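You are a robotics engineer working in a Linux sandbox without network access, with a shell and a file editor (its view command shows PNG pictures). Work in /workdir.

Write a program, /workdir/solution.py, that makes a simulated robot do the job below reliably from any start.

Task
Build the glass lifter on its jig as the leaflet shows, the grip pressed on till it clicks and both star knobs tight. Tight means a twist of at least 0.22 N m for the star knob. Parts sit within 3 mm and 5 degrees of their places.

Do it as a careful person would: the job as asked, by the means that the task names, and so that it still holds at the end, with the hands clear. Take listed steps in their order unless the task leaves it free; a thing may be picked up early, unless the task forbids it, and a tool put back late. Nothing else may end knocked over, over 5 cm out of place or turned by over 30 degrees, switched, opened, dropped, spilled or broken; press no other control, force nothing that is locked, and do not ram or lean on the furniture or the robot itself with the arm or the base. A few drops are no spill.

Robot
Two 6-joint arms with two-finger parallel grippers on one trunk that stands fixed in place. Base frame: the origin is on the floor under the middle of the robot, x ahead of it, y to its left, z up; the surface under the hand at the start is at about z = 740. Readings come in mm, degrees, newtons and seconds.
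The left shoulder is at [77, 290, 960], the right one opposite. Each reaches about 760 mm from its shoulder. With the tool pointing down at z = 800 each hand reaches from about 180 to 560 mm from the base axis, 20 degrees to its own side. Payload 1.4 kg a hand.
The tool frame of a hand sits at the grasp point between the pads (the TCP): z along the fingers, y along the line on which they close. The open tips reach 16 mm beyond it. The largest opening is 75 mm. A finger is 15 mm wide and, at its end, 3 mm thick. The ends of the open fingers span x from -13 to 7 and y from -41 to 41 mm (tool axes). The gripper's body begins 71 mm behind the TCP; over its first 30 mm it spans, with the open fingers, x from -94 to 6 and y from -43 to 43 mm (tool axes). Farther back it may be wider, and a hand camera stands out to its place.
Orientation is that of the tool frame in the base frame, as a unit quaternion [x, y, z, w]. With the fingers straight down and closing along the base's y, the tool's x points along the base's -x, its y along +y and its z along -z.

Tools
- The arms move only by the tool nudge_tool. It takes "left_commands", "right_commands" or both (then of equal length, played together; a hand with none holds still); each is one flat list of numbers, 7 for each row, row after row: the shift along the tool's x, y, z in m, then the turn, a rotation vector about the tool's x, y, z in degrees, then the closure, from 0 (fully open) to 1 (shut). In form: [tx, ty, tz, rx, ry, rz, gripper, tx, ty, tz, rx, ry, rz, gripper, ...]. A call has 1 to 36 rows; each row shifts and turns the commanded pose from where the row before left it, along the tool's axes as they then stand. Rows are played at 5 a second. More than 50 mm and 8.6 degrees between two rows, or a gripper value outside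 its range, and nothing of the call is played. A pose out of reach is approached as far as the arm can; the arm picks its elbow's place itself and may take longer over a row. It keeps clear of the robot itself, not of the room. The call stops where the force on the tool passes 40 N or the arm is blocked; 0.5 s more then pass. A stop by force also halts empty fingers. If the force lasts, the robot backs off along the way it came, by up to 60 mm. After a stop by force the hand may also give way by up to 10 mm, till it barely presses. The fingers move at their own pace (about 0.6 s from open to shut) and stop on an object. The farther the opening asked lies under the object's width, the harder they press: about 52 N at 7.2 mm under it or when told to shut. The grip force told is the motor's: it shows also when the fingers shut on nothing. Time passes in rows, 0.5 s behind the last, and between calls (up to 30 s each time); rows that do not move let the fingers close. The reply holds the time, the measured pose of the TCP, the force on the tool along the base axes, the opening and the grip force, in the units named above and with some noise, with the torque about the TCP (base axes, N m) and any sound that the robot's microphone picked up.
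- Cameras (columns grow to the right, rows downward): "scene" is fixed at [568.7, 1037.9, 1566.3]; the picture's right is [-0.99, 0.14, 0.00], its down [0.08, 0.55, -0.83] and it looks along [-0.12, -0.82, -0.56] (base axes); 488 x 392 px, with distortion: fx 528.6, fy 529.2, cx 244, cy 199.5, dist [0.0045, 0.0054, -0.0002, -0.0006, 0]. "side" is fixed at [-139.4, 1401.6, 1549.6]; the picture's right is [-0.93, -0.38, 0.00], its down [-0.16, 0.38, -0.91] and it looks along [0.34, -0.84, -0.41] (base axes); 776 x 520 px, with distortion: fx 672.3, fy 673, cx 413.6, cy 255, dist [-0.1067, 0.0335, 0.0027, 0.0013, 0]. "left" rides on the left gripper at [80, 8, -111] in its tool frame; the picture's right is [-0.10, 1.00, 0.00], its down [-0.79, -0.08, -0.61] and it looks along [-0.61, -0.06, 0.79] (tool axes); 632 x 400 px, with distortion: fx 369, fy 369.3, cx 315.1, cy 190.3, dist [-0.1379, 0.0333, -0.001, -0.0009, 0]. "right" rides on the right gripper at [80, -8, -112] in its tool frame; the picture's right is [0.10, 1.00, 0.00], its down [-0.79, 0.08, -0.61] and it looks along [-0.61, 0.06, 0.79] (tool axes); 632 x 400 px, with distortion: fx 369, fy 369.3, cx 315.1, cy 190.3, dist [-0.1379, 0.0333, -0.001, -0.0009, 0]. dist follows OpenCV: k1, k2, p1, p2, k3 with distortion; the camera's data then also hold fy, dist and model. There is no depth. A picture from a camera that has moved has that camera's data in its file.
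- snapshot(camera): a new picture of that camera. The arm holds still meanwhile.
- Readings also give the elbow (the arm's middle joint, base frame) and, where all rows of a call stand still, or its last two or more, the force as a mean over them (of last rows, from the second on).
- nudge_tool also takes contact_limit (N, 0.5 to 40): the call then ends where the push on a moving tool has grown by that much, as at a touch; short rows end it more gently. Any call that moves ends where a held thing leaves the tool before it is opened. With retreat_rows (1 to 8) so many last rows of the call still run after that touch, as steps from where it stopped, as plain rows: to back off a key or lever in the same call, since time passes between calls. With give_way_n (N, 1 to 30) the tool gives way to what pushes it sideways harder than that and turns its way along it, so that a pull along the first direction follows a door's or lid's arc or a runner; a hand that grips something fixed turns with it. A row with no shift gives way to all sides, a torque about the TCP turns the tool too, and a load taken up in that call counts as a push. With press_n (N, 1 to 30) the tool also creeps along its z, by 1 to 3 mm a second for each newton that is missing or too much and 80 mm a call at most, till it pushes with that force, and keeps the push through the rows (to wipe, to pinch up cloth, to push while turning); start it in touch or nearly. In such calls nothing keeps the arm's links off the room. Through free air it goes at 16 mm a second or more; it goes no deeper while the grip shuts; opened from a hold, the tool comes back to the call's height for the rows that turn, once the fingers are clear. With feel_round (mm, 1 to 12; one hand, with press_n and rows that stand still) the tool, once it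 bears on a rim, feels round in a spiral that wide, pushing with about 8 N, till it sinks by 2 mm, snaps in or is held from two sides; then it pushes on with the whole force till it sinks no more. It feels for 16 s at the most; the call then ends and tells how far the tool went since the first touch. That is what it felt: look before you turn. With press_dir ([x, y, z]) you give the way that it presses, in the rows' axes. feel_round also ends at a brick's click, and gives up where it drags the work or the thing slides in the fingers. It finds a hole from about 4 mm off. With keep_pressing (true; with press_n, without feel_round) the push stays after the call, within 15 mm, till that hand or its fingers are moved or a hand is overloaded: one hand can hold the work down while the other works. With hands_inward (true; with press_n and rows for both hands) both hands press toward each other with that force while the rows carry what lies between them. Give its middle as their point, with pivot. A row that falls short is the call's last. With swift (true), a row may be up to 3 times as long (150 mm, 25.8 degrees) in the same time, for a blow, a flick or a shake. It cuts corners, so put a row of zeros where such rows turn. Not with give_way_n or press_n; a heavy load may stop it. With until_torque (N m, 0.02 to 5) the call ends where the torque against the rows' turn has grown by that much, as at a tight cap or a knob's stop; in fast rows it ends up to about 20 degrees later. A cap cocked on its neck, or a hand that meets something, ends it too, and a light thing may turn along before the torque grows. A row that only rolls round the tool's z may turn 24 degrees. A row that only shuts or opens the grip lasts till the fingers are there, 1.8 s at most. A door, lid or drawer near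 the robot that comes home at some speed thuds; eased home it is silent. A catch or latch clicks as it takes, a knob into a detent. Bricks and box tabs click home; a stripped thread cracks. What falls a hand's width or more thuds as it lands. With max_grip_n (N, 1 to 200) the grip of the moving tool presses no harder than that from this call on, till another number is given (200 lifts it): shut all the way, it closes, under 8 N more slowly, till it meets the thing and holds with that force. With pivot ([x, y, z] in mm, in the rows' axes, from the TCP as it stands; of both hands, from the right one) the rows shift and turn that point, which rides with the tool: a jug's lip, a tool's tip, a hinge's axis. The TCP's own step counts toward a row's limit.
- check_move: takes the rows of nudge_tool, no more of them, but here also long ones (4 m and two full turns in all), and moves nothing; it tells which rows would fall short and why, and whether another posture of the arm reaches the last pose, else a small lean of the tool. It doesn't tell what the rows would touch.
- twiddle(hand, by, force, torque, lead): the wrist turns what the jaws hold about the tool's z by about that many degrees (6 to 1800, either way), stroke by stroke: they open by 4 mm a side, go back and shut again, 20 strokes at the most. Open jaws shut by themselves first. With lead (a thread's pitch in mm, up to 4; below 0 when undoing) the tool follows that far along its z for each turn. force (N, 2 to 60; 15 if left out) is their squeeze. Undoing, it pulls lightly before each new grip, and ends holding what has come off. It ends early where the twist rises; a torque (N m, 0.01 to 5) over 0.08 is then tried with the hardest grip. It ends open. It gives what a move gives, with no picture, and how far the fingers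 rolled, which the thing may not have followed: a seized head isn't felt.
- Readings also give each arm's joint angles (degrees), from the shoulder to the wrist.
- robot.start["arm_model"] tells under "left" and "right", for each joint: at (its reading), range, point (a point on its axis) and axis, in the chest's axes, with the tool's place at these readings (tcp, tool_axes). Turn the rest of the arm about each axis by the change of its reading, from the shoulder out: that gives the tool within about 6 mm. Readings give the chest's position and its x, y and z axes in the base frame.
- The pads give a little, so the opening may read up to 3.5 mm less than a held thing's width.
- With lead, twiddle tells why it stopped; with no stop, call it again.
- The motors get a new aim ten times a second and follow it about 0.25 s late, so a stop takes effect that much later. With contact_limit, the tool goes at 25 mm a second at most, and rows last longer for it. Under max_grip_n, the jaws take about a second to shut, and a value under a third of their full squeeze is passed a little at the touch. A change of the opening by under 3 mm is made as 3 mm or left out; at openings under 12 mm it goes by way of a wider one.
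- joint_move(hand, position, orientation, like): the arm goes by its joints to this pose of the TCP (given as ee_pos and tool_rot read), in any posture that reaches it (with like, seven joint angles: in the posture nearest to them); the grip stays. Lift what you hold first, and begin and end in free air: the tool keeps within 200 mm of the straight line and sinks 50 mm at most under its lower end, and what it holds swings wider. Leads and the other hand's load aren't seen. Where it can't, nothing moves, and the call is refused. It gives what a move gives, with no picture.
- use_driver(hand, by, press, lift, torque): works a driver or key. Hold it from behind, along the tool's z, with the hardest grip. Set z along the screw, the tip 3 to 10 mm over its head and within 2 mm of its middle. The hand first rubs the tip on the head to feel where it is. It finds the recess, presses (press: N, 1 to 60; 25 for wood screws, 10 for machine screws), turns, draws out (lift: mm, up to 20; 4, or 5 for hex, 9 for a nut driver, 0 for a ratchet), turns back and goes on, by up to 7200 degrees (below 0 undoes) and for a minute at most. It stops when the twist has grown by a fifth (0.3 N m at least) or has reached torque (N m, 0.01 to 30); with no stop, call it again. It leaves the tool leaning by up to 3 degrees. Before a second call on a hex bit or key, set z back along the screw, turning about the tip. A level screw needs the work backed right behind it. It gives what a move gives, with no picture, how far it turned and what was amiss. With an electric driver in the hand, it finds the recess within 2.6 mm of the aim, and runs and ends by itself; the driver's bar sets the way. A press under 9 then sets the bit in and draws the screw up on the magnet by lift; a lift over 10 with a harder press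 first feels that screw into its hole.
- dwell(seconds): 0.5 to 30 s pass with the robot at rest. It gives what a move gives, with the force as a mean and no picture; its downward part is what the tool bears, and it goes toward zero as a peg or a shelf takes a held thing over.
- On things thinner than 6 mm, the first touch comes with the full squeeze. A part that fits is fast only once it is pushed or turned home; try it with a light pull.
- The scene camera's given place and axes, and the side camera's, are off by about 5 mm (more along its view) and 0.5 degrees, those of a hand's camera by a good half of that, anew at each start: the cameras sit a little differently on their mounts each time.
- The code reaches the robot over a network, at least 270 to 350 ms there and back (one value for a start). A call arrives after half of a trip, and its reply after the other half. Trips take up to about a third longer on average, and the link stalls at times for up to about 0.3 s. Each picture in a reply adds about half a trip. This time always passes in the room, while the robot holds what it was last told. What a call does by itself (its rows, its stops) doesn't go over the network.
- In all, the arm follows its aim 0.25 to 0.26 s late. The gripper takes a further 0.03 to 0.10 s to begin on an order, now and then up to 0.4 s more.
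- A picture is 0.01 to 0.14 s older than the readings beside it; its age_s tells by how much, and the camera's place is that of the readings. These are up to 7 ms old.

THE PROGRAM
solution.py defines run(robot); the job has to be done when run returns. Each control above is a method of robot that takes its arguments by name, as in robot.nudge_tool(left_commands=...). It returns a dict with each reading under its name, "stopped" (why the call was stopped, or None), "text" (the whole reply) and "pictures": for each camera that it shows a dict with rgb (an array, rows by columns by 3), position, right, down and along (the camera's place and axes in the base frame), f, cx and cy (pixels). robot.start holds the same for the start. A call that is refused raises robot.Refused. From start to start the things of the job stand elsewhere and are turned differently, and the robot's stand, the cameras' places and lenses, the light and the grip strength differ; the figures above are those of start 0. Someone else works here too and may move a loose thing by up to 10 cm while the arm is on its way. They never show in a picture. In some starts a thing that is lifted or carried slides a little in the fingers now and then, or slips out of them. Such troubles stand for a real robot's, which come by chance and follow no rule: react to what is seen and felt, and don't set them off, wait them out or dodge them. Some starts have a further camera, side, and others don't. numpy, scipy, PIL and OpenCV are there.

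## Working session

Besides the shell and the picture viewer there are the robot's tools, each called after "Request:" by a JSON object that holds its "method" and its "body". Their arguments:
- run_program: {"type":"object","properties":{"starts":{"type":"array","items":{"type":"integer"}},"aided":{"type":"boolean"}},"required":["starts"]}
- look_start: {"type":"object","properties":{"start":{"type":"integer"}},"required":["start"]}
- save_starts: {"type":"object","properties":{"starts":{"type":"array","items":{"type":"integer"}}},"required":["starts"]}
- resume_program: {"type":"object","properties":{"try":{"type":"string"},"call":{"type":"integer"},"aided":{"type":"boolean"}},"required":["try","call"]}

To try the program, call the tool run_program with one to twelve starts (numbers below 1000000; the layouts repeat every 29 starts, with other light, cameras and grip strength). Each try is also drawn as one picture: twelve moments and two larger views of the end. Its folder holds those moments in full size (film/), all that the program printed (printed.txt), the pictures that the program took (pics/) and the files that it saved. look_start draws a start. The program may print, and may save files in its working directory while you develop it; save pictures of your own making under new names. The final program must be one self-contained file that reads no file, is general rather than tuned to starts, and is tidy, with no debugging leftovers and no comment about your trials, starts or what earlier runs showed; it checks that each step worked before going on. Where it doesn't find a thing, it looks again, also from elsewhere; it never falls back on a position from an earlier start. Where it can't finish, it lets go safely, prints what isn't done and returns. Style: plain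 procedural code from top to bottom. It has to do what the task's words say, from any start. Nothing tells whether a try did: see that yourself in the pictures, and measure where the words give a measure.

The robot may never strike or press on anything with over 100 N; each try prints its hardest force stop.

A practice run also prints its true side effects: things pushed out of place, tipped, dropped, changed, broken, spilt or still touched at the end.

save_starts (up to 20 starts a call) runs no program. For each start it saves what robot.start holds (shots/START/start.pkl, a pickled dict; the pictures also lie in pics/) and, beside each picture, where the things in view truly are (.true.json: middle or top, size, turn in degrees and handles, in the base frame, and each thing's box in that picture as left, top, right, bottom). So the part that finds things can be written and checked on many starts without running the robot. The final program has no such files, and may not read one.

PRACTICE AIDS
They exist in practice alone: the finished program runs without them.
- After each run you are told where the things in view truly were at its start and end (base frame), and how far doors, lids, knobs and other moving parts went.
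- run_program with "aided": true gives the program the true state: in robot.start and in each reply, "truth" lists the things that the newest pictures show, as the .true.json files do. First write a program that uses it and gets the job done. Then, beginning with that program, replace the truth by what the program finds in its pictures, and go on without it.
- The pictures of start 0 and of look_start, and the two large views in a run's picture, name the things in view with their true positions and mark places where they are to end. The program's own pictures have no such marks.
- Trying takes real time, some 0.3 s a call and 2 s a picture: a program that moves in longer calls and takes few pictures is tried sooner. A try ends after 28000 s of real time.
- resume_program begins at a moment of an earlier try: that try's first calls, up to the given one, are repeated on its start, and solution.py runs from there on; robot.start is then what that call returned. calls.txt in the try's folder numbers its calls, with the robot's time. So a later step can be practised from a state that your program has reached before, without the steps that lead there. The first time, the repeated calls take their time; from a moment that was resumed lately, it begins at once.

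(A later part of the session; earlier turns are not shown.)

```bash
cd /workdir; wc -l src/*.py; cat src/10_base.py src/20_shapes.py src/30_motion.py
```

```text
  222 src/10_base.py
  196 src/20_shapes.py
  170 src/30_motion.py
  235 src/40_vision.py
  176 src/50_find.py
  239 src/60_plan.py
  107 src/70_look.py
  185 src/80_handle.py
  409 src/85_build.py
   60 src/90_run.py
 1999 total
"""Builds the glass lifter on its jig: pads, springs, body, grip, star knobs.

Units are mm and degrees; poses are 4x4 matrices. The world frame is the base frame, levelled on the jig.
"""
import itertools

import cv2
import numpy as np
from scipy.spatial import ConvexHull
from scipy.spatial.transform import Rotation

HANDS = ('left', 'right')
SIDE = {'left': 1.0, 'right': -1.0}
OTHER = {'left': 'right', 'right': 'left'}
TABLE = 740.0
JIG_TOP = 752.0
OPEN = 75.0

STATE = {}
ARM = {}


class Failed(Exception):
    """A step could not be completed."""


class Slipped(Exception):
    """The held part has left the fingers, or has shifted too far in them."""


# ------------------------------------------------------------------ poses

FLIP = np.diag([-1.0, 1.0, -1.0])
UP = np.array([0.0, 0.0, 1.0])


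def rx(a):
    c, s = np.cos(np.radians(a)), np.sin(np.radians(a))
    return np.array([[1, 0, 0], [0, c, -s], [0, s, c]])


def ry(a):
    c, s = np.cos(np.radians(a)), np.sin(np.radians(a))
    return np.array([[c, 0, s], [0, 1, 0], [-s, 0, c]])


def rz(a):
    c, s = np.cos(np.radians(a)), np.sin(np.radians(a))
    return np.array([[c, -s, 0], [s, c, 0], [0, 0, 1]])


def rotm(v):
    return cv2.Rodrigues(np.radians(np.asarray(v, float)))[0]


def rotvec(R):
    return np.degrees(Rotation.from_matrix(R).as_rotvec())


def frame(R, p=0.0):
    T = np.eye(4)
    T[:3, :3], T[:3, 3] = R, p
    return T


def shift(p):
    return frame(np.eye(3), p)


def inv(T):
    return frame(T[:3, :3].T, -T[:3, :3].T @ T[:3, 3])


def apply(T, X):
    return np.asarray(X, float) @ T[:3, :3].T + T[:3, 3]


def twist(d):
    return frame(rotm(d[3:]), d[:3])


def untwist(T):
    return np.r_[T[:3, 3], rotvec(T[:3, :3])]


def adjoint(T):
    """Maps a small shift and turn given in the frame T to the frame that T is given in."""
    R = T[:3, :3]
    return np.block([[R, np.radians(np.cross(T[:3, 3], R.T).T)], [np.zeros((3, 3)), R]])


def unit(v):
    return v / (np.linalg.norm(v, axis=-1, keepdims=True) + 1e-12)


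def yaw_of(T):
    return np.degrees(np.arctan2(T[1, 0], T[0, 0]))


def lean_of(T):
    return np.degrees(np.arccos(np.clip(T[2, 2], -1, 1)))


def wrap(a, period=360.0):
    return (a + period / 2) % period - period / 2


def apart(A, B):
    """Level distance between two poses."""
    return np.hypot(*(A[:2, 3] - B[:2, 3]))


def pointing(p, yaw=0.0, pitch=0.0):
    """A tool pose: fingers down, the camera looking along yaw, the tips pitched that way."""
    return frame(rz(yaw) @ ry(-pitch) @ FLIP, p)


def between(A, B, s):
    return frame(A[:3, :3] @ rotm(s * rotvec(A[:3, :3].T @ B[:3, :3])), A[:3, 3] + s * (B[:3, 3] - A[:3, 3]))


# ------------------------------------------------------------------ arm model

LOW = np.array([-140.0, -80.0, -58.0, -172.0, -80.0, -112.0])
HIGH = np.array([140.0, 110.0, 80.0, -8.0, 80.0, 112.0])
LEEWAY = np.array([1.0, 1.0, 2.2, 1.0, 1.0, 1.0])
TCP_OFFSET = np.array([-44.0, 0.0, -166.3])
LINK_MASS = np.array([1.4, 1.0, 0.45, 0.35, 0.8])
SAG = np.array([0.0, 0.06, 0.25, 0.55, 0.5, 0.0])
PLAY = np.array([0.17, 0.09, 0.04, 0.08, 0.12, 0.07])


def shoulder(h):
    return np.array([60.0, 300.0 * SIDE[h], 960.0])


def chain(h, a):
    """Joint places, joint axes and tool pose of the ideal arm."""
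    R1 = rz(a[0])
    R2 = R1 @ ry(a[1])
    R3 = R2 @ ry(a[2])
    R4 = R3 @ ry(a[3])
    R5 = R4 @ rx(a[4])
    R6 = R5 @ rz(a[5])
    places = np.cumsum([shoulder(h), 20 * R1[:, 0], 264 * R2[:, 2], R3 @ [245, 0, 60], -74 * R4[:, 2], np.zeros(3)], 0)
    axes = np.array([UP, R1[:, 1], R1[:, 1], R1[:, 1], R4[:, 0], R5[:, 2]])
    return places, axes, frame(R6 @ FLIP, places[5] + R6 @ TCP_OFFSET)


def forward(h, a):
    return chain(h, a)[2]


def backward(h, T):
    """Joint angles of the ideal arm for a tool pose, or None."""
    R = T[:3, :3] @ FLIP
    wrist = T[:3, 3] - R @ TCP_OFFSET - shoulder(h)
    a1 = np.degrees(np.arctan2(wrist[1], wrist[0]))
    M = rz(-a1) @ R
    pitch, a5, a6 = np.degrees([np.arctan2(M[0, 2], M[2, 2]), np.arcsin(-M[1, 2]), np.arctan2(M[1, 0], M[1, 1])])
    u = rz(-a1) @ wrist + ry(pitch) @ [0, 0, 74] - [20, 0, 0]
    fore = np.hypot(245, 60)
    cosine = (u @ u - 264 ** 2 - fore ** 2) / (2 * 264 * fore)
    if abs(cosine) > 1:
        return None
    bend = np.arccos(cosine)
    a2 = np.degrees(np.arctan2(u[0], u[2]) - np.arctan2(fore * np.sin(bend), 264 + fore * cosine))
    a3 = np.degrees(bend - np.arctan2(245, 60))
    return np.array([a1, a2, a3, pitch - a2 - a3, a5, a6])


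def levers(places, axes, point):
    """Shift of a point (mm) and turn (degrees) for one degree about each axis."""
    return np.vstack([np.radians(np.cross(axes, point - places).T), axes.T])


def gravity(h, q):
    """Torque of the arm's own weight on each joint, N m."""
    P, A, T = chain(h, q)
    middles = np.array([(P[1] + P[2]) / 2, (P[2] + P[3]) / 2, (P[3] + P[4]) / 2, P[4], apply(T, [-35, 0, -100])])
    arms = np.cross(middles[None] - P[:, None], -9.81e-3 * UP) * LINK_MASS[None, :, None]
    return ((arms * A[:, None]).sum(2) * np.triu(np.ones((6, 5)), -1)).sum(1)


def read_joints(reply, h):
    """Joint angles, sharpened with the finer readings of the tool and the elbow."""
    r = np.array(reply[h + '_joint angles'])[[0, 1, 3, 4, 5, 6]] - [0, 0, 90, 90, 90, 0]
    q = r * [-SIDE[h], 1, 1, 1, SIDE[h], SIDE[h]]
    P, A, T = chain(h, q)
    R = Rotation.from_quat(reply[h + '_tool_rot']).as_matrix()
    rows = np.vstack([np.eye(6), levers(P, A, T[:3, 3]), levers(P, A, P[2])[:3] * [1, 1, 0, 0, 0, 0]])
    gaps = np.r_[np.zeros(6), reply[h + '_ee_pos'] - T[:3, 3], rotvec(R @ T[:3, :3].T), reply[h + '_elbow'] - P[2]]
    noise = np.repeat([0.03, 0.03, 0.1, 0.06, 0.15], 3)
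    return q + np.linalg.lstsq(rows / noise[:, None], gaps / noise, rcond=None)[0]


def footing(h):
    """How the arm's base truly stands, as a correction in the world frame."""
    return shift(shoulder(h)) @ twist(ARM[h]['errors'][6:]) @ shift(-shoulder(h))


def true_chain(h, link):
    P, A, T = chain(h, link + ARM[h]['errors'][:6] + SAG * gravity(h, link))
    B = footing(h)
    return apply(B, P), A @ B[:3, :3].T, B @ T


def tool_pose(h):
    return true_chain(h, ARM[h]['link'])[2]


def joints_for(h, T, slack=0.0):
    """Joint readings that bring the true tool to a pose, or None if that is out of range."""
    a = backward(h, inv(footing(h)) @ T)
    if a is None:
        return None
    q = a - ARM[h]['errors'][:6]
    if (q < LOW - slack * LEEWAY).any() or (q > HIGH + slack).any():
        return None
    return q - SAG * gravity(h, q)


# ------------------------------------------------------------------ shapes of the parts

ANY, DARK, WOOD, YELLOW, RED, GREY, LINE = range(7)
TINT = np.array([[0, 0, 0], [0.33, 0.34, 0.33], [-0.7, -0.3, 0], [-0.3, -0.45, 0.75], [-0.45, 0.55, 0.35],
                 [-1.3, 0.1, 1.0], [0.5, 0.4, 0.1]])
GREY_ON_WOOD = np.array([0.77, 0.07, -1.14])
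POINT, ALONG, OUT, FACE_A, FACE_B = (slice(k, k + 3) for k in range(0, 15, 3))
KIND, WEIGHT, CREASE = 15, 16, 17


def edges(A, B, out, kind, weight=1.0, step=3.0, face_a=UP, face_b=UP, crease=-1.0):
    """Samples segments into rows; the columns are named above. A crease below 0 means a drawn line."""
    A, B = np.atleast_2d(A).astype(float), np.atleast_2d(B).astype(float)
    n = np.maximum(1, np.round(np.linalg.norm(B - A, axis=1) / step)).astype(int)
    i = np.repeat(np.arange(len(A)), n)
    s = (np.arange(len(i)) - np.repeat(np.cumsum(n) - n, n) + 0.5) / n[i]
    vectors = [unit(np.broadcast_to(v, A.shape)[i]) for v in (B - A, out, face_a, face_b)]
    numbers = [np.broadcast_to(v, len(A))[i] for v in (kind, weight, crease)]
    return np.column_stack([A[i] + s[:, None] * (B - A)[i], *vectors, *numbers])


def circle(r, z, x=0.0, n=48):
    a = (np.arange(n) + 0.5) * 2 * np.pi / n
    return np.c_[x + r * np.cos(a), r * np.sin(a), z + 0 * a]


def oblong(x0, x1, w, z):
    return np.array([[x1, w, z], [x0, w, z], [x0, -w, z], [x1, -w, z]], float)


def loft(rings, kind, weight=1.0, step=3.0, crease=0.4, core=None):
    """A solid drawn through a stack of outlines: its edges, its corners and its bounding planes."""
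    R = np.array(rings, float)
    N = np.roll(R, -1, 1)
    cap = unit(np.cross(R[0] - R[0].mean(0), N[0] - R[0].mean(0)).sum(0))
    turn = np.sign(cap @ (R[-1] - R[0]).mean(0))
    faces = turn * unit(np.cross(N[1:] - R[:-1], R[1:] - N[:-1]))
    caps = np.tile(turn * cap, (1, R.shape[1], 1))
    bands = np.concatenate([-caps, faces, caps])
    pairs = (R, R[:-1]), (N, R[1:]), (bands[:-1], faces), (bands[1:], np.roll(faces, 1, 1))
    A, B, face_a, face_b = (np.vstack([a.reshape(-1, 3), b.reshape(-1, 3)]) for a, b in pairs)
    sharp = crease * ((face_a * face_b).sum(1) < 0.8)
    hull = ConvexHull(np.vstack(rings if core is None else core))
    return dict(edges=edges(A, B, face_a + face_b, kind, weight, step, face_a, face_b, sharp),
                corners=[R.reshape(-1, 3)], planes=[np.unique(hull.equations.round(5), axis=0)])


def drawn(ring, kind, weight=1.0, step=3.0, keep=slice(None)):
    """A level outline on a surface."""
    ends = np.roll(ring, -1, 0)
    return dict(edges=edges(ring[keep], ends[keep], np.cross(ends - ring, UP)[keep], kind, weight, step),
                corners=[], planes=[])


def join(*shapes):
    return dict(edges=np.vstack([s['edges'] for s in shapes]),
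                corners=[c for s in shapes for c in s['corners']], planes=[p for s in shapes for p in s['planes']])


def moved(T, shape):
    E = shape['edges'].copy()
    for columns in (POINT, ALONG, OUT, FACE_A, FACE_B):
        E[:, columns] = E[:, columns] @ T[:3, :3].T
    E[:, POINT] += T[:3, 3]
    return dict(edges=E, corners=[apply(T, c) for c in shape['corners']], planes=[p @ inv(T) for p in shape['planes']])


def both_ends(shape):
    return join(shape, moved(frame(rz(180)), shape))


SEAT = 120.0
PAD_THICK, SHANK_TOP, STUD_TOP = 6.0, 25.5, 46.5
SPRING_TOP = 13.6
BOSS_TOP, BAR_TOP, SHOULDER_TOP = 26.0, 46.8, 52.0
GRIP_TOP = 13.7
KNOB_TOP = 18.0


def jig_shape():
    board = loft([oblong(-194.6, 194.6, 59.7, z) for z in (-11.5, 0)], WOOD, step=5, crease=1)
    board['edges'][board['edges'][:, 2] < -1, WEIGHT] = 0.2
    angle = np.abs(np.arange(72) * 5 - 175)
    ring = drawn(circle(45.5, 0, SEAT, 72), LINE, step=4, keep=(angle < 158) & (np.abs(angle - 55) > 9))
    return join(board, both_ends(join(ring, drawn(oblong(167, 179, 4, 0), DARK, step=2, keep=[3]))))


def pad_shape():
    disc = loft([circle(45, z, n=72) for z in (0, PAD_THICK)], GREY, crease=0)
    tab = loft([oblong(43, 57.7, 5.7, z) for z in (0, 3.3)], GREY, step=2, crease=0)
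    shank = loft([oblong(-w, w, w, z) for w, z in ((6, PAD_THICK), (6, SHANK_TOP), (3, 30.5))], ANY, 0.6)
    stud = loft([circle(4, z, n=16) for z in (29.5, STUD_TOP - 0.7)], ANY, 0.5, crease=0)
    return join(disc, tab, shank, stud, drawn(circle(30, PAD_THICK), ANY))


def spring_shape():
    rings = [circle(r, z, n=40) for r, z in ((11.45, 0), (12.45, 1.2), (12.45, SPRING_TOP - 1.2), (11.45, SPRING_TOP))]
    return join(loft(rings, GREY, step=1.5, crease=0), drawn(circle(10.4, SPRING_TOP - 0.3, n=40), ANY, 0.8))


def body_shape():
    cup = loft([circle(r, z, SEAT, 72) for r, z in ((46, 0), (46, 4), (30, 15.9), (15.5, 22))], YELLOW, step=4)
    cup['edges'][cup['edges'][:, 2] < 0.1, KIND:CREASE] = ANY, 0.3
    boss = loft([circle(16.1, z, SEAT, 32) for z in (20, BOSS_TOP)], YELLOW)
    hole = drawn(oblong(SEAT - 6.33, SEAT + 6.33, 6.33, BOSS_TOP), DARK, 1.5, 2)
    side = (49.9, SHOULDER_TOP), (61.1, SHOULDER_TOP), (94.6, 16.4), (75.6, 4.2), (49.9, 32.2)
    ramp = loft([[(x, y, z) for x, z in side] for y in (-13.5, 13.5)], YELLOW)
    half = [(9.95, 32.5), (10.85, 33.4), (10.85, BAR_TOP - 0.9), (9.95, BAR_TOP)]
    section = half + [(-y, z) for y, z in half[::-1]]
    bar = loft([[(x, y, z) for y, z in section] for x in (-51, 51)], YELLOW, step=4, crease=0)
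    return join(both_ends(join(cup, boss, hole, ramp)), bar)


def grip_shape():
    half = [(14.5, 0), (14.5, GRIP_TOP - 1.2), (13.3, GRIP_TOP)]
    section = half + [(-y, z) for y, z in half[::-1]]
    shape = loft([[(x, y, z) for y, z in section] for x in (-49.3, 49.3)], GREY, step=2.5, crease=0)
    E = shape['edges']
    mouths = [edges([x, -10, 8.4], [x, 10, 8.4], [x, 0, -50], GREY, 1.0, 1.5, [x, 0, 0], [x, 0, 0]) for x in (-49.3, 49.3)]
    shape['edges'] = np.vstack([E[(E[:, 2] > 0.1) | (np.abs(E[:, ALONG][:, 0]) > 0.9)], *mouths])
    return shape


def knob_shape():
    r = 19.7 + 1.15 * np.cos(7 * (np.arange(56) + 0.5) * 2 * np.pi / 56)
    rings = [circle(r, 7.3, n=56), circle(r, KNOB_TOP - 1.3, n=56), circle(r - 1.3, KNOB_TOP, n=56)]
    star = loft(rings, RED, crease=0.6, core=[circle(18.5, 7.3), circle(18.5, KNOB_TOP)])
    E = star['edges']
    E[E[:, 2] < 8, KIND:CREASE] = ANY, 0.5
    star['edges'] = E[np.abs(E[:, ALONG][:, 2]) < 0.1]
    hub = loft([circle(10, z, n=24) for z in (0, 7.3)], ANY, 0.3, crease=0)
    return join(star, hub, drawn(circle(4.0, KNOB_TOP, n=20), DARK, 1.0))


SHAPE = dict(jig=jig_shape(), pad=pad_shape(), spring=spring_shape(), body=body_shape(), grip=grip_shape(),
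             knob=knob_shape())
PINS = both_ends(join(*(drawn(circle(2.1, 6, n=10) + [SEAT, 0, 0] + 50 * rz(a)[:, 0], GREY) for a in (12.4, 125, -125, -12.4))))
SYMMETRY = dict(jig=180.0, pad=360.0, spring=0.0, body=180.0, grip=180.0, knob=360 / 7)


def finger_edges(h, width):
    """The outline of the fingers in their own camera, in the tool frame."""
    w, s, found = width / 2, SIDE[h], []
    for f in (1, -1):
        found.append(edges([7.36, f * (w + 1.41), 14], [7.73, f * (w + 6.02), -12.4], [0, f, 0], DARK))
        found.append(edges([7.78, f * (w + 7.24), -16.4], [8.1, f * (w + 20.01), -47.3], [0, f, 0], DARK))
        if w > 30:
            found.append(edges([-13.65, f * w, 8], [-39.46, f * w, -32], [0, -f, 0], DARK))
            found.append(edges([5, f * w, 15.8], [-3, f * w, 15.8], [0, -f, 0], DARK, step=1.5))
    if w > 30:
        found.append(edges([6.14, s * (w - 12), -63.03], [6.14, s * (w - 28), -63.03], UP, DARK, step=2))
        found.append(edges([6.14, s * (w - 35.4), -65], [6.14, s * (w - 35.4), -70], [0, -s, 0], DARK, step=1))
        found.append(edges([-2, -s * 2, -69.23], [-2, -s * 18, -69.23], UP, DARK, step=2))
    return dict(edges=np.vstack(found), corners=[], planes=[], always=True)


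def hand_pieces(h, width):
    """Convex pieces of the gripper, in the tool frame."""
    w = width / 2
    levels = (16, -9, 1.5), (-14, -28, 6.5), (-51, -53, 23), (-68, -80, 24)
    pieces = [[(x, f * (w + y), z) for z, back, thick in pair for x in (8, back) for y in (0, thick)]
              for f in (1, -1) for pair in zip(levels, levels[1:])]
    pieces.append([(x, SIDE[h] * (w + y), z) for x in (7, -15) for y in (-36, 22) for z in (-62, -72)])
    pieces.append([(x, y, z) for x in (7, -94) for y in (-43, 43) for z in (-69, -100)])
    return [np.array(piece, float) for piece in pieces]


def crossings(shape, X, eye):
    """For each point, as seen from the eye: is a solid in front of it, and is one behind it?"""
    front, back = np.zeros(len(X), bool), np.zeros(len(X), bool)
    for planes in shape['planes']:
        rate = (X - eye) @ planes[:, :3].T
        t = -(planes[:, :3] @ eye + planes[:, 3] + 0.35) / np.where(rate == 0, 1e-12, rate)
        enter = np.where(rate < 0, t, 0).max(1)
        hit = enter < np.where(rate >= 0, t, 9).min(1)
        front |= hit & (enter < 1)
        back |= hit & (enter >= 1)
    return front, back


def outline(shape, eye):
    """The edges of a shape that show from the eye."""
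    E = shape['edges']
    if shape.get('always'):
        return E
    view = unit(eye - E[:, POINT])
    a, b, end_on = ((view * E[:, columns]).sum(1) for columns in (FACE_A, FACE_B, ALONG))
    shown = ((a * b < 0) | ((np.minimum(a, b) > 0.15) & (E[:, CREASE] != 0))) & (np.abs(end_on) < 0.95)
    E, rim = E[shown], (a * b < 0)[shown]
    front, back = crossings(shape, E[:, POINT], eye)
    inner = (E[:, CREASE] >= 0) & (back | ~rim)
    E[inner, KIND] = ANY
    E[inner, WEIGHT] *= np.where(rim, 0.4, E[:, CREASE])[inner]
    return E[~front]


# ------------------------------------------------------------------ moving the soft arm

STIFFNESS = np.radians([80.0, 80.0, 80.0, 10.0, 10.0, 10.0])
FRICTION = np.array([0.5, 1.7, 1.1, 1.2, 1.05, 1.0])
BREAKAWAY = np.array([0.8, 1.8, 1.05, 1.2, 1.3, 1.0])
BIAS = np.array([0.0, -0.3, -0.3, 0.1, 0.0, 0.0])
JOINTS = np.arange(6)
JOINT_SETS = np.array(list(itertools.product((False, True), repeat=6)))


def note(reply):
    """Takes in the readings of a reply. The links follow the motors with a little play."""
    for h in HANDS:
        arm = ARM[h]
        arm['q'] = read_joints(reply, h)
        arm['link'] = np.clip(arm.get('link', arm['q']), arm['q'] - PLAY, arm['q'] + PLAY)
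        arm['width'] = reply[h + '_width']
    STATE['reply'] = reply
    STATE['heard'] += str(reply.get('heard') or '')
    return reply


def give(h, q, force, torque=(0, 0, 0)):
    """How far the aim must lead the joints for the tool to exert a force and a torque (N, N m)."""
    P, A, T = chain(h, q)
    return (np.cross(A, T[:3, 3] - P) @ force / 1000 + A @ np.asarray(torque, float)) / STIFFNESS


def neutral(h, q):
    """The aim at which friction holds each joint in the middle of its band, under the load and the push wanted."""
    return q + ARM[h]['drag'].mean(0) + give(h, q, (ARM[h]['weight'] - ARM[h]['press']) * UP)


def play(h, aims, widths=None, **options):
    """Sends a list of joint aims as rows."""
    arm = ARM[h]
    widths = [arm['asked']] * len(aims) if widths is None else widths
    aims, widths = list(aims), list(widths)
    for k in range(len(aims))[::-1]:
        last = aims[k - 1] if k else arm['aim']
        step = untwist(inv(forward(h, last)) @ forward(h, aims[k]))
        n = int(max(np.linalg.norm(step[:3]) / 42, np.linalg.norm(step[3:]) / 7.6)) + 1
        aims[k:k + 1], widths[k:k + 1] = np.linspace(last, aims[k], n + 1)[1:], [widths[k]] * n
    poses = [forward(h, a) for a in (arm['aim'], *aims)]
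    rows = [[*(untwist(inv(A) @ B) / [1000, 1000, 1000, 1, 1, 1]), 1 - w / OPEN]
            for A, B, w in zip(poses, poses[1:], widths)]
    for first in range(0, len(rows), 36):
        chunk = rows[first:first + 36]
        reply = note(STATE['robot'].nudge_tool(**{h + '_commands': np.ravel(chunk).tolist()}, **options))
        arm['aim'], arm['asked'] = aims[first + len(chunk) - 1], widths[first + len(chunk) - 1]
        if reply['stopped']:
            log(h, 'stopped:', reply['stopped'])  #D
            anchor(h)
        if arm['held'] and abs(arm['width'] - arm['hold width']) > 3:
            raise Slipped(h)
        if reply['stopped']:
            break
    return reply


def anchor(h):
    """Sets the aim to a known value where the arm stands, after a call that moved it by itself."""
    arm = ARM[h]
    aim = neutral(h, arm['q'])
    T = forward(h, aim)
    like = np.insert(aim * [-SIDE[h], 1, 1, 1, SIDE[h], SIDE[h]] + [0, 0, 90, 90, 90, 0], 2, 0)
    note(STATE['robot'].joint_move(hand=h, position=T[:3, 3].tolist(), like=like.tolist(),
                                   orientation=Rotation.from_matrix(T[:3, :3]).as_quat().tolist()))
    arm['aim'] = aim


def paced(h, path, pace):
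    """Spreads rows along a joint path, about pace mm each, easing in and out."""
    path = np.array(path)
    moves = np.array([untwist(inv(forward(h, a)) @ forward(h, b)) for a, b in zip(path, path[1:])])
    steps = np.max([np.linalg.norm(moves[:, :3], axis=1), 4.5 * np.linalg.norm(moves[:, 3:], axis=1),
                    4.5 * np.abs(np.diff(path, axis=0)).max(1)], 0)
    length = np.r_[0, np.cumsum(steps + 1e-6)]
    n = int(np.ceil(length[-1] / pace)) + 2
    speed = np.minimum(np.minimum(np.arange(n) + 0.7, np.arange(n)[::-1] + 0.4), 2.5)
    at = np.cumsum(speed) / speed.sum() * length[-1]
    return np.column_stack([np.interp(at, length, path[:, j]) for j in JOINTS])


def follow(h, path, pace=25.0, width=None):
    """Runs along a joint path, leading each joint by its friction, and learns that friction."""
    arm = ARM[h]
    stops = paced(h, [arm['q'], *path], pace)
    way = np.diff(np.vstack([arm['q'], stops]), axis=0)
    way = np.clip(way / np.linalg.norm(way, axis=1)[:, None].clip(1e-6) * 25, -1, 1)
    band = (arm['drag'][1] - arm['drag'][0]) / 2
    aims = [neutral(h, q) + band * w for q, w in zip(stops, way)]
    aims += [aims[-1]] * 2 + [neutral(h, stops[-1])]
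    moved_far = np.abs(stops[-1] - stops[max(0, len(stops) - 7)]) > 1.0
    reply = play(h, aims, None if width is None else [width] * len(aims))
    miss = arm['q'] - stops[-1]
    if not arm['press'] and not reply['stopped'] and np.abs(miss).max() < 1.5:
        arm['drag'][(way[-1] > 0).astype(int), JOINTS] -= 0.5 * miss * (moved_far & (np.abs(way[-1]) == 1))
    log(h, 'follow miss', miss, way[-1].round(1), len(aims))  #D
    return reply


def go_straight(h, goal, pace=8.0, width=None):
    """Moves the tool straight toward a pose, as far as the arm reaches."""
    start, path = tool_pose(h), [ARM[h]['q']]
    for s in np.linspace(0, 1, 2 + int(np.abs(untwist(inv(start) @ goal)).max() / 6)):
        q = joints_for(h, between(start, goal, s), 5)
        path += [] if q is None else [q]
    lead = PLAY * np.clip((path[-1] - path[-2:][0]) / 0.05, -1, 1)
    return follow(h, [q + lead for q in path[2:] or path[-1:]], pace, width)


def pulse(h, step):
    """Moves joints by small steps: a short push past their friction, then back to rest."""
    arm = ARM[h]
    before, way = arm['q'], np.sign(step)
    side = (way > 0).astype(int)
    push = np.abs(step) + arm['breakaway'][side, JOINTS]
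    out = neutral(h, before) + way * push
    play(h, [out, out, neutral(h, before + step)])
    gone = (arm['q'] - before) * way
    change = np.where(gone > 0.03, 0.6 * (np.abs(step) - gone), np.minimum(np.abs(step), 0.15) + 0.08)
    arm['breakaway'][side, JOINTS] += np.clip(change, -0.4, 0.4) * np.abs(way)
    arm['breakaway'] = np.clip(arm['breakaway'], 0.3 * BREAKAWAY, BREAKAWAY + 1.0)
    log(h, 'pulse', step, '->', arm['q'] - before)  #D


def error_of(h, goal, point):
    """What a point of the tool, and the tool's turn, still lack to a pose (world axes)."""
    T = tool_pose(h)
    return np.r_[apply(goal, point) - apply(T, point), rotvec(goal[:3, :3] @ T[:3, :3].T)]


def settle(h, goal, point, within, tries=10):
    """Pulses the tool onto a pose. within: the allowed level, height, lean and turn errors at the tool's point."""
    arm = ARM[h]
    allowed = np.array(within, float)[[0, 0, 1, 2, 2, 3]]
    for _ in range(tries):
        error = error_of(h, goal, point) / allowed
        if error @ error < 1:
            break
        places, axes, T = true_chain(h, arm['link'])
        J = levers(places, axes, apply(T, point)) / allowed[:, None]
        options = []
        for used in JOINT_SETS[1:]:
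            K = J * used
            scatter = (K * K).sum(0)
            step = np.linalg.solve(K.T @ K + np.diag(0.05 * scatter + 1e-3), K.T @ error)
            options.append((((K @ step - error) ** 2).sum() + scatter @ (0.1 ** 2 + 0.05 * step ** 2), step))
        expected, step = min(options, key=lambda option: option[0])
        if expected > error @ error - 0.4:
            break
        step = np.where(np.abs(step) > 0.01, arm['link'] + step + PLAY * np.sign(step) - arm['q'], 0)
        pulse(h, np.clip(step, -2.5, 2.5))


def bear(h, force, rows=3):
    """Presses down with a force in N from where the tool stands, and keeps that push in the moves that follow."""
    arm = ARM[h]
    arm['press'] = force
    aim = neutral(h, arm['q'])
    return play(h, [arm['aim'] + s * (aim - arm['aim']) for s in np.minimum(np.arange(1, rows + 3) / rows, 1)])


def set_fingers(h, width, rows, **options):
    """Opens or shuts the fingers while the arm rests."""
    play(h, [ARM[h]['aim']] * rows, [width] * rows, **options)
    return ARM[h]['width']
```

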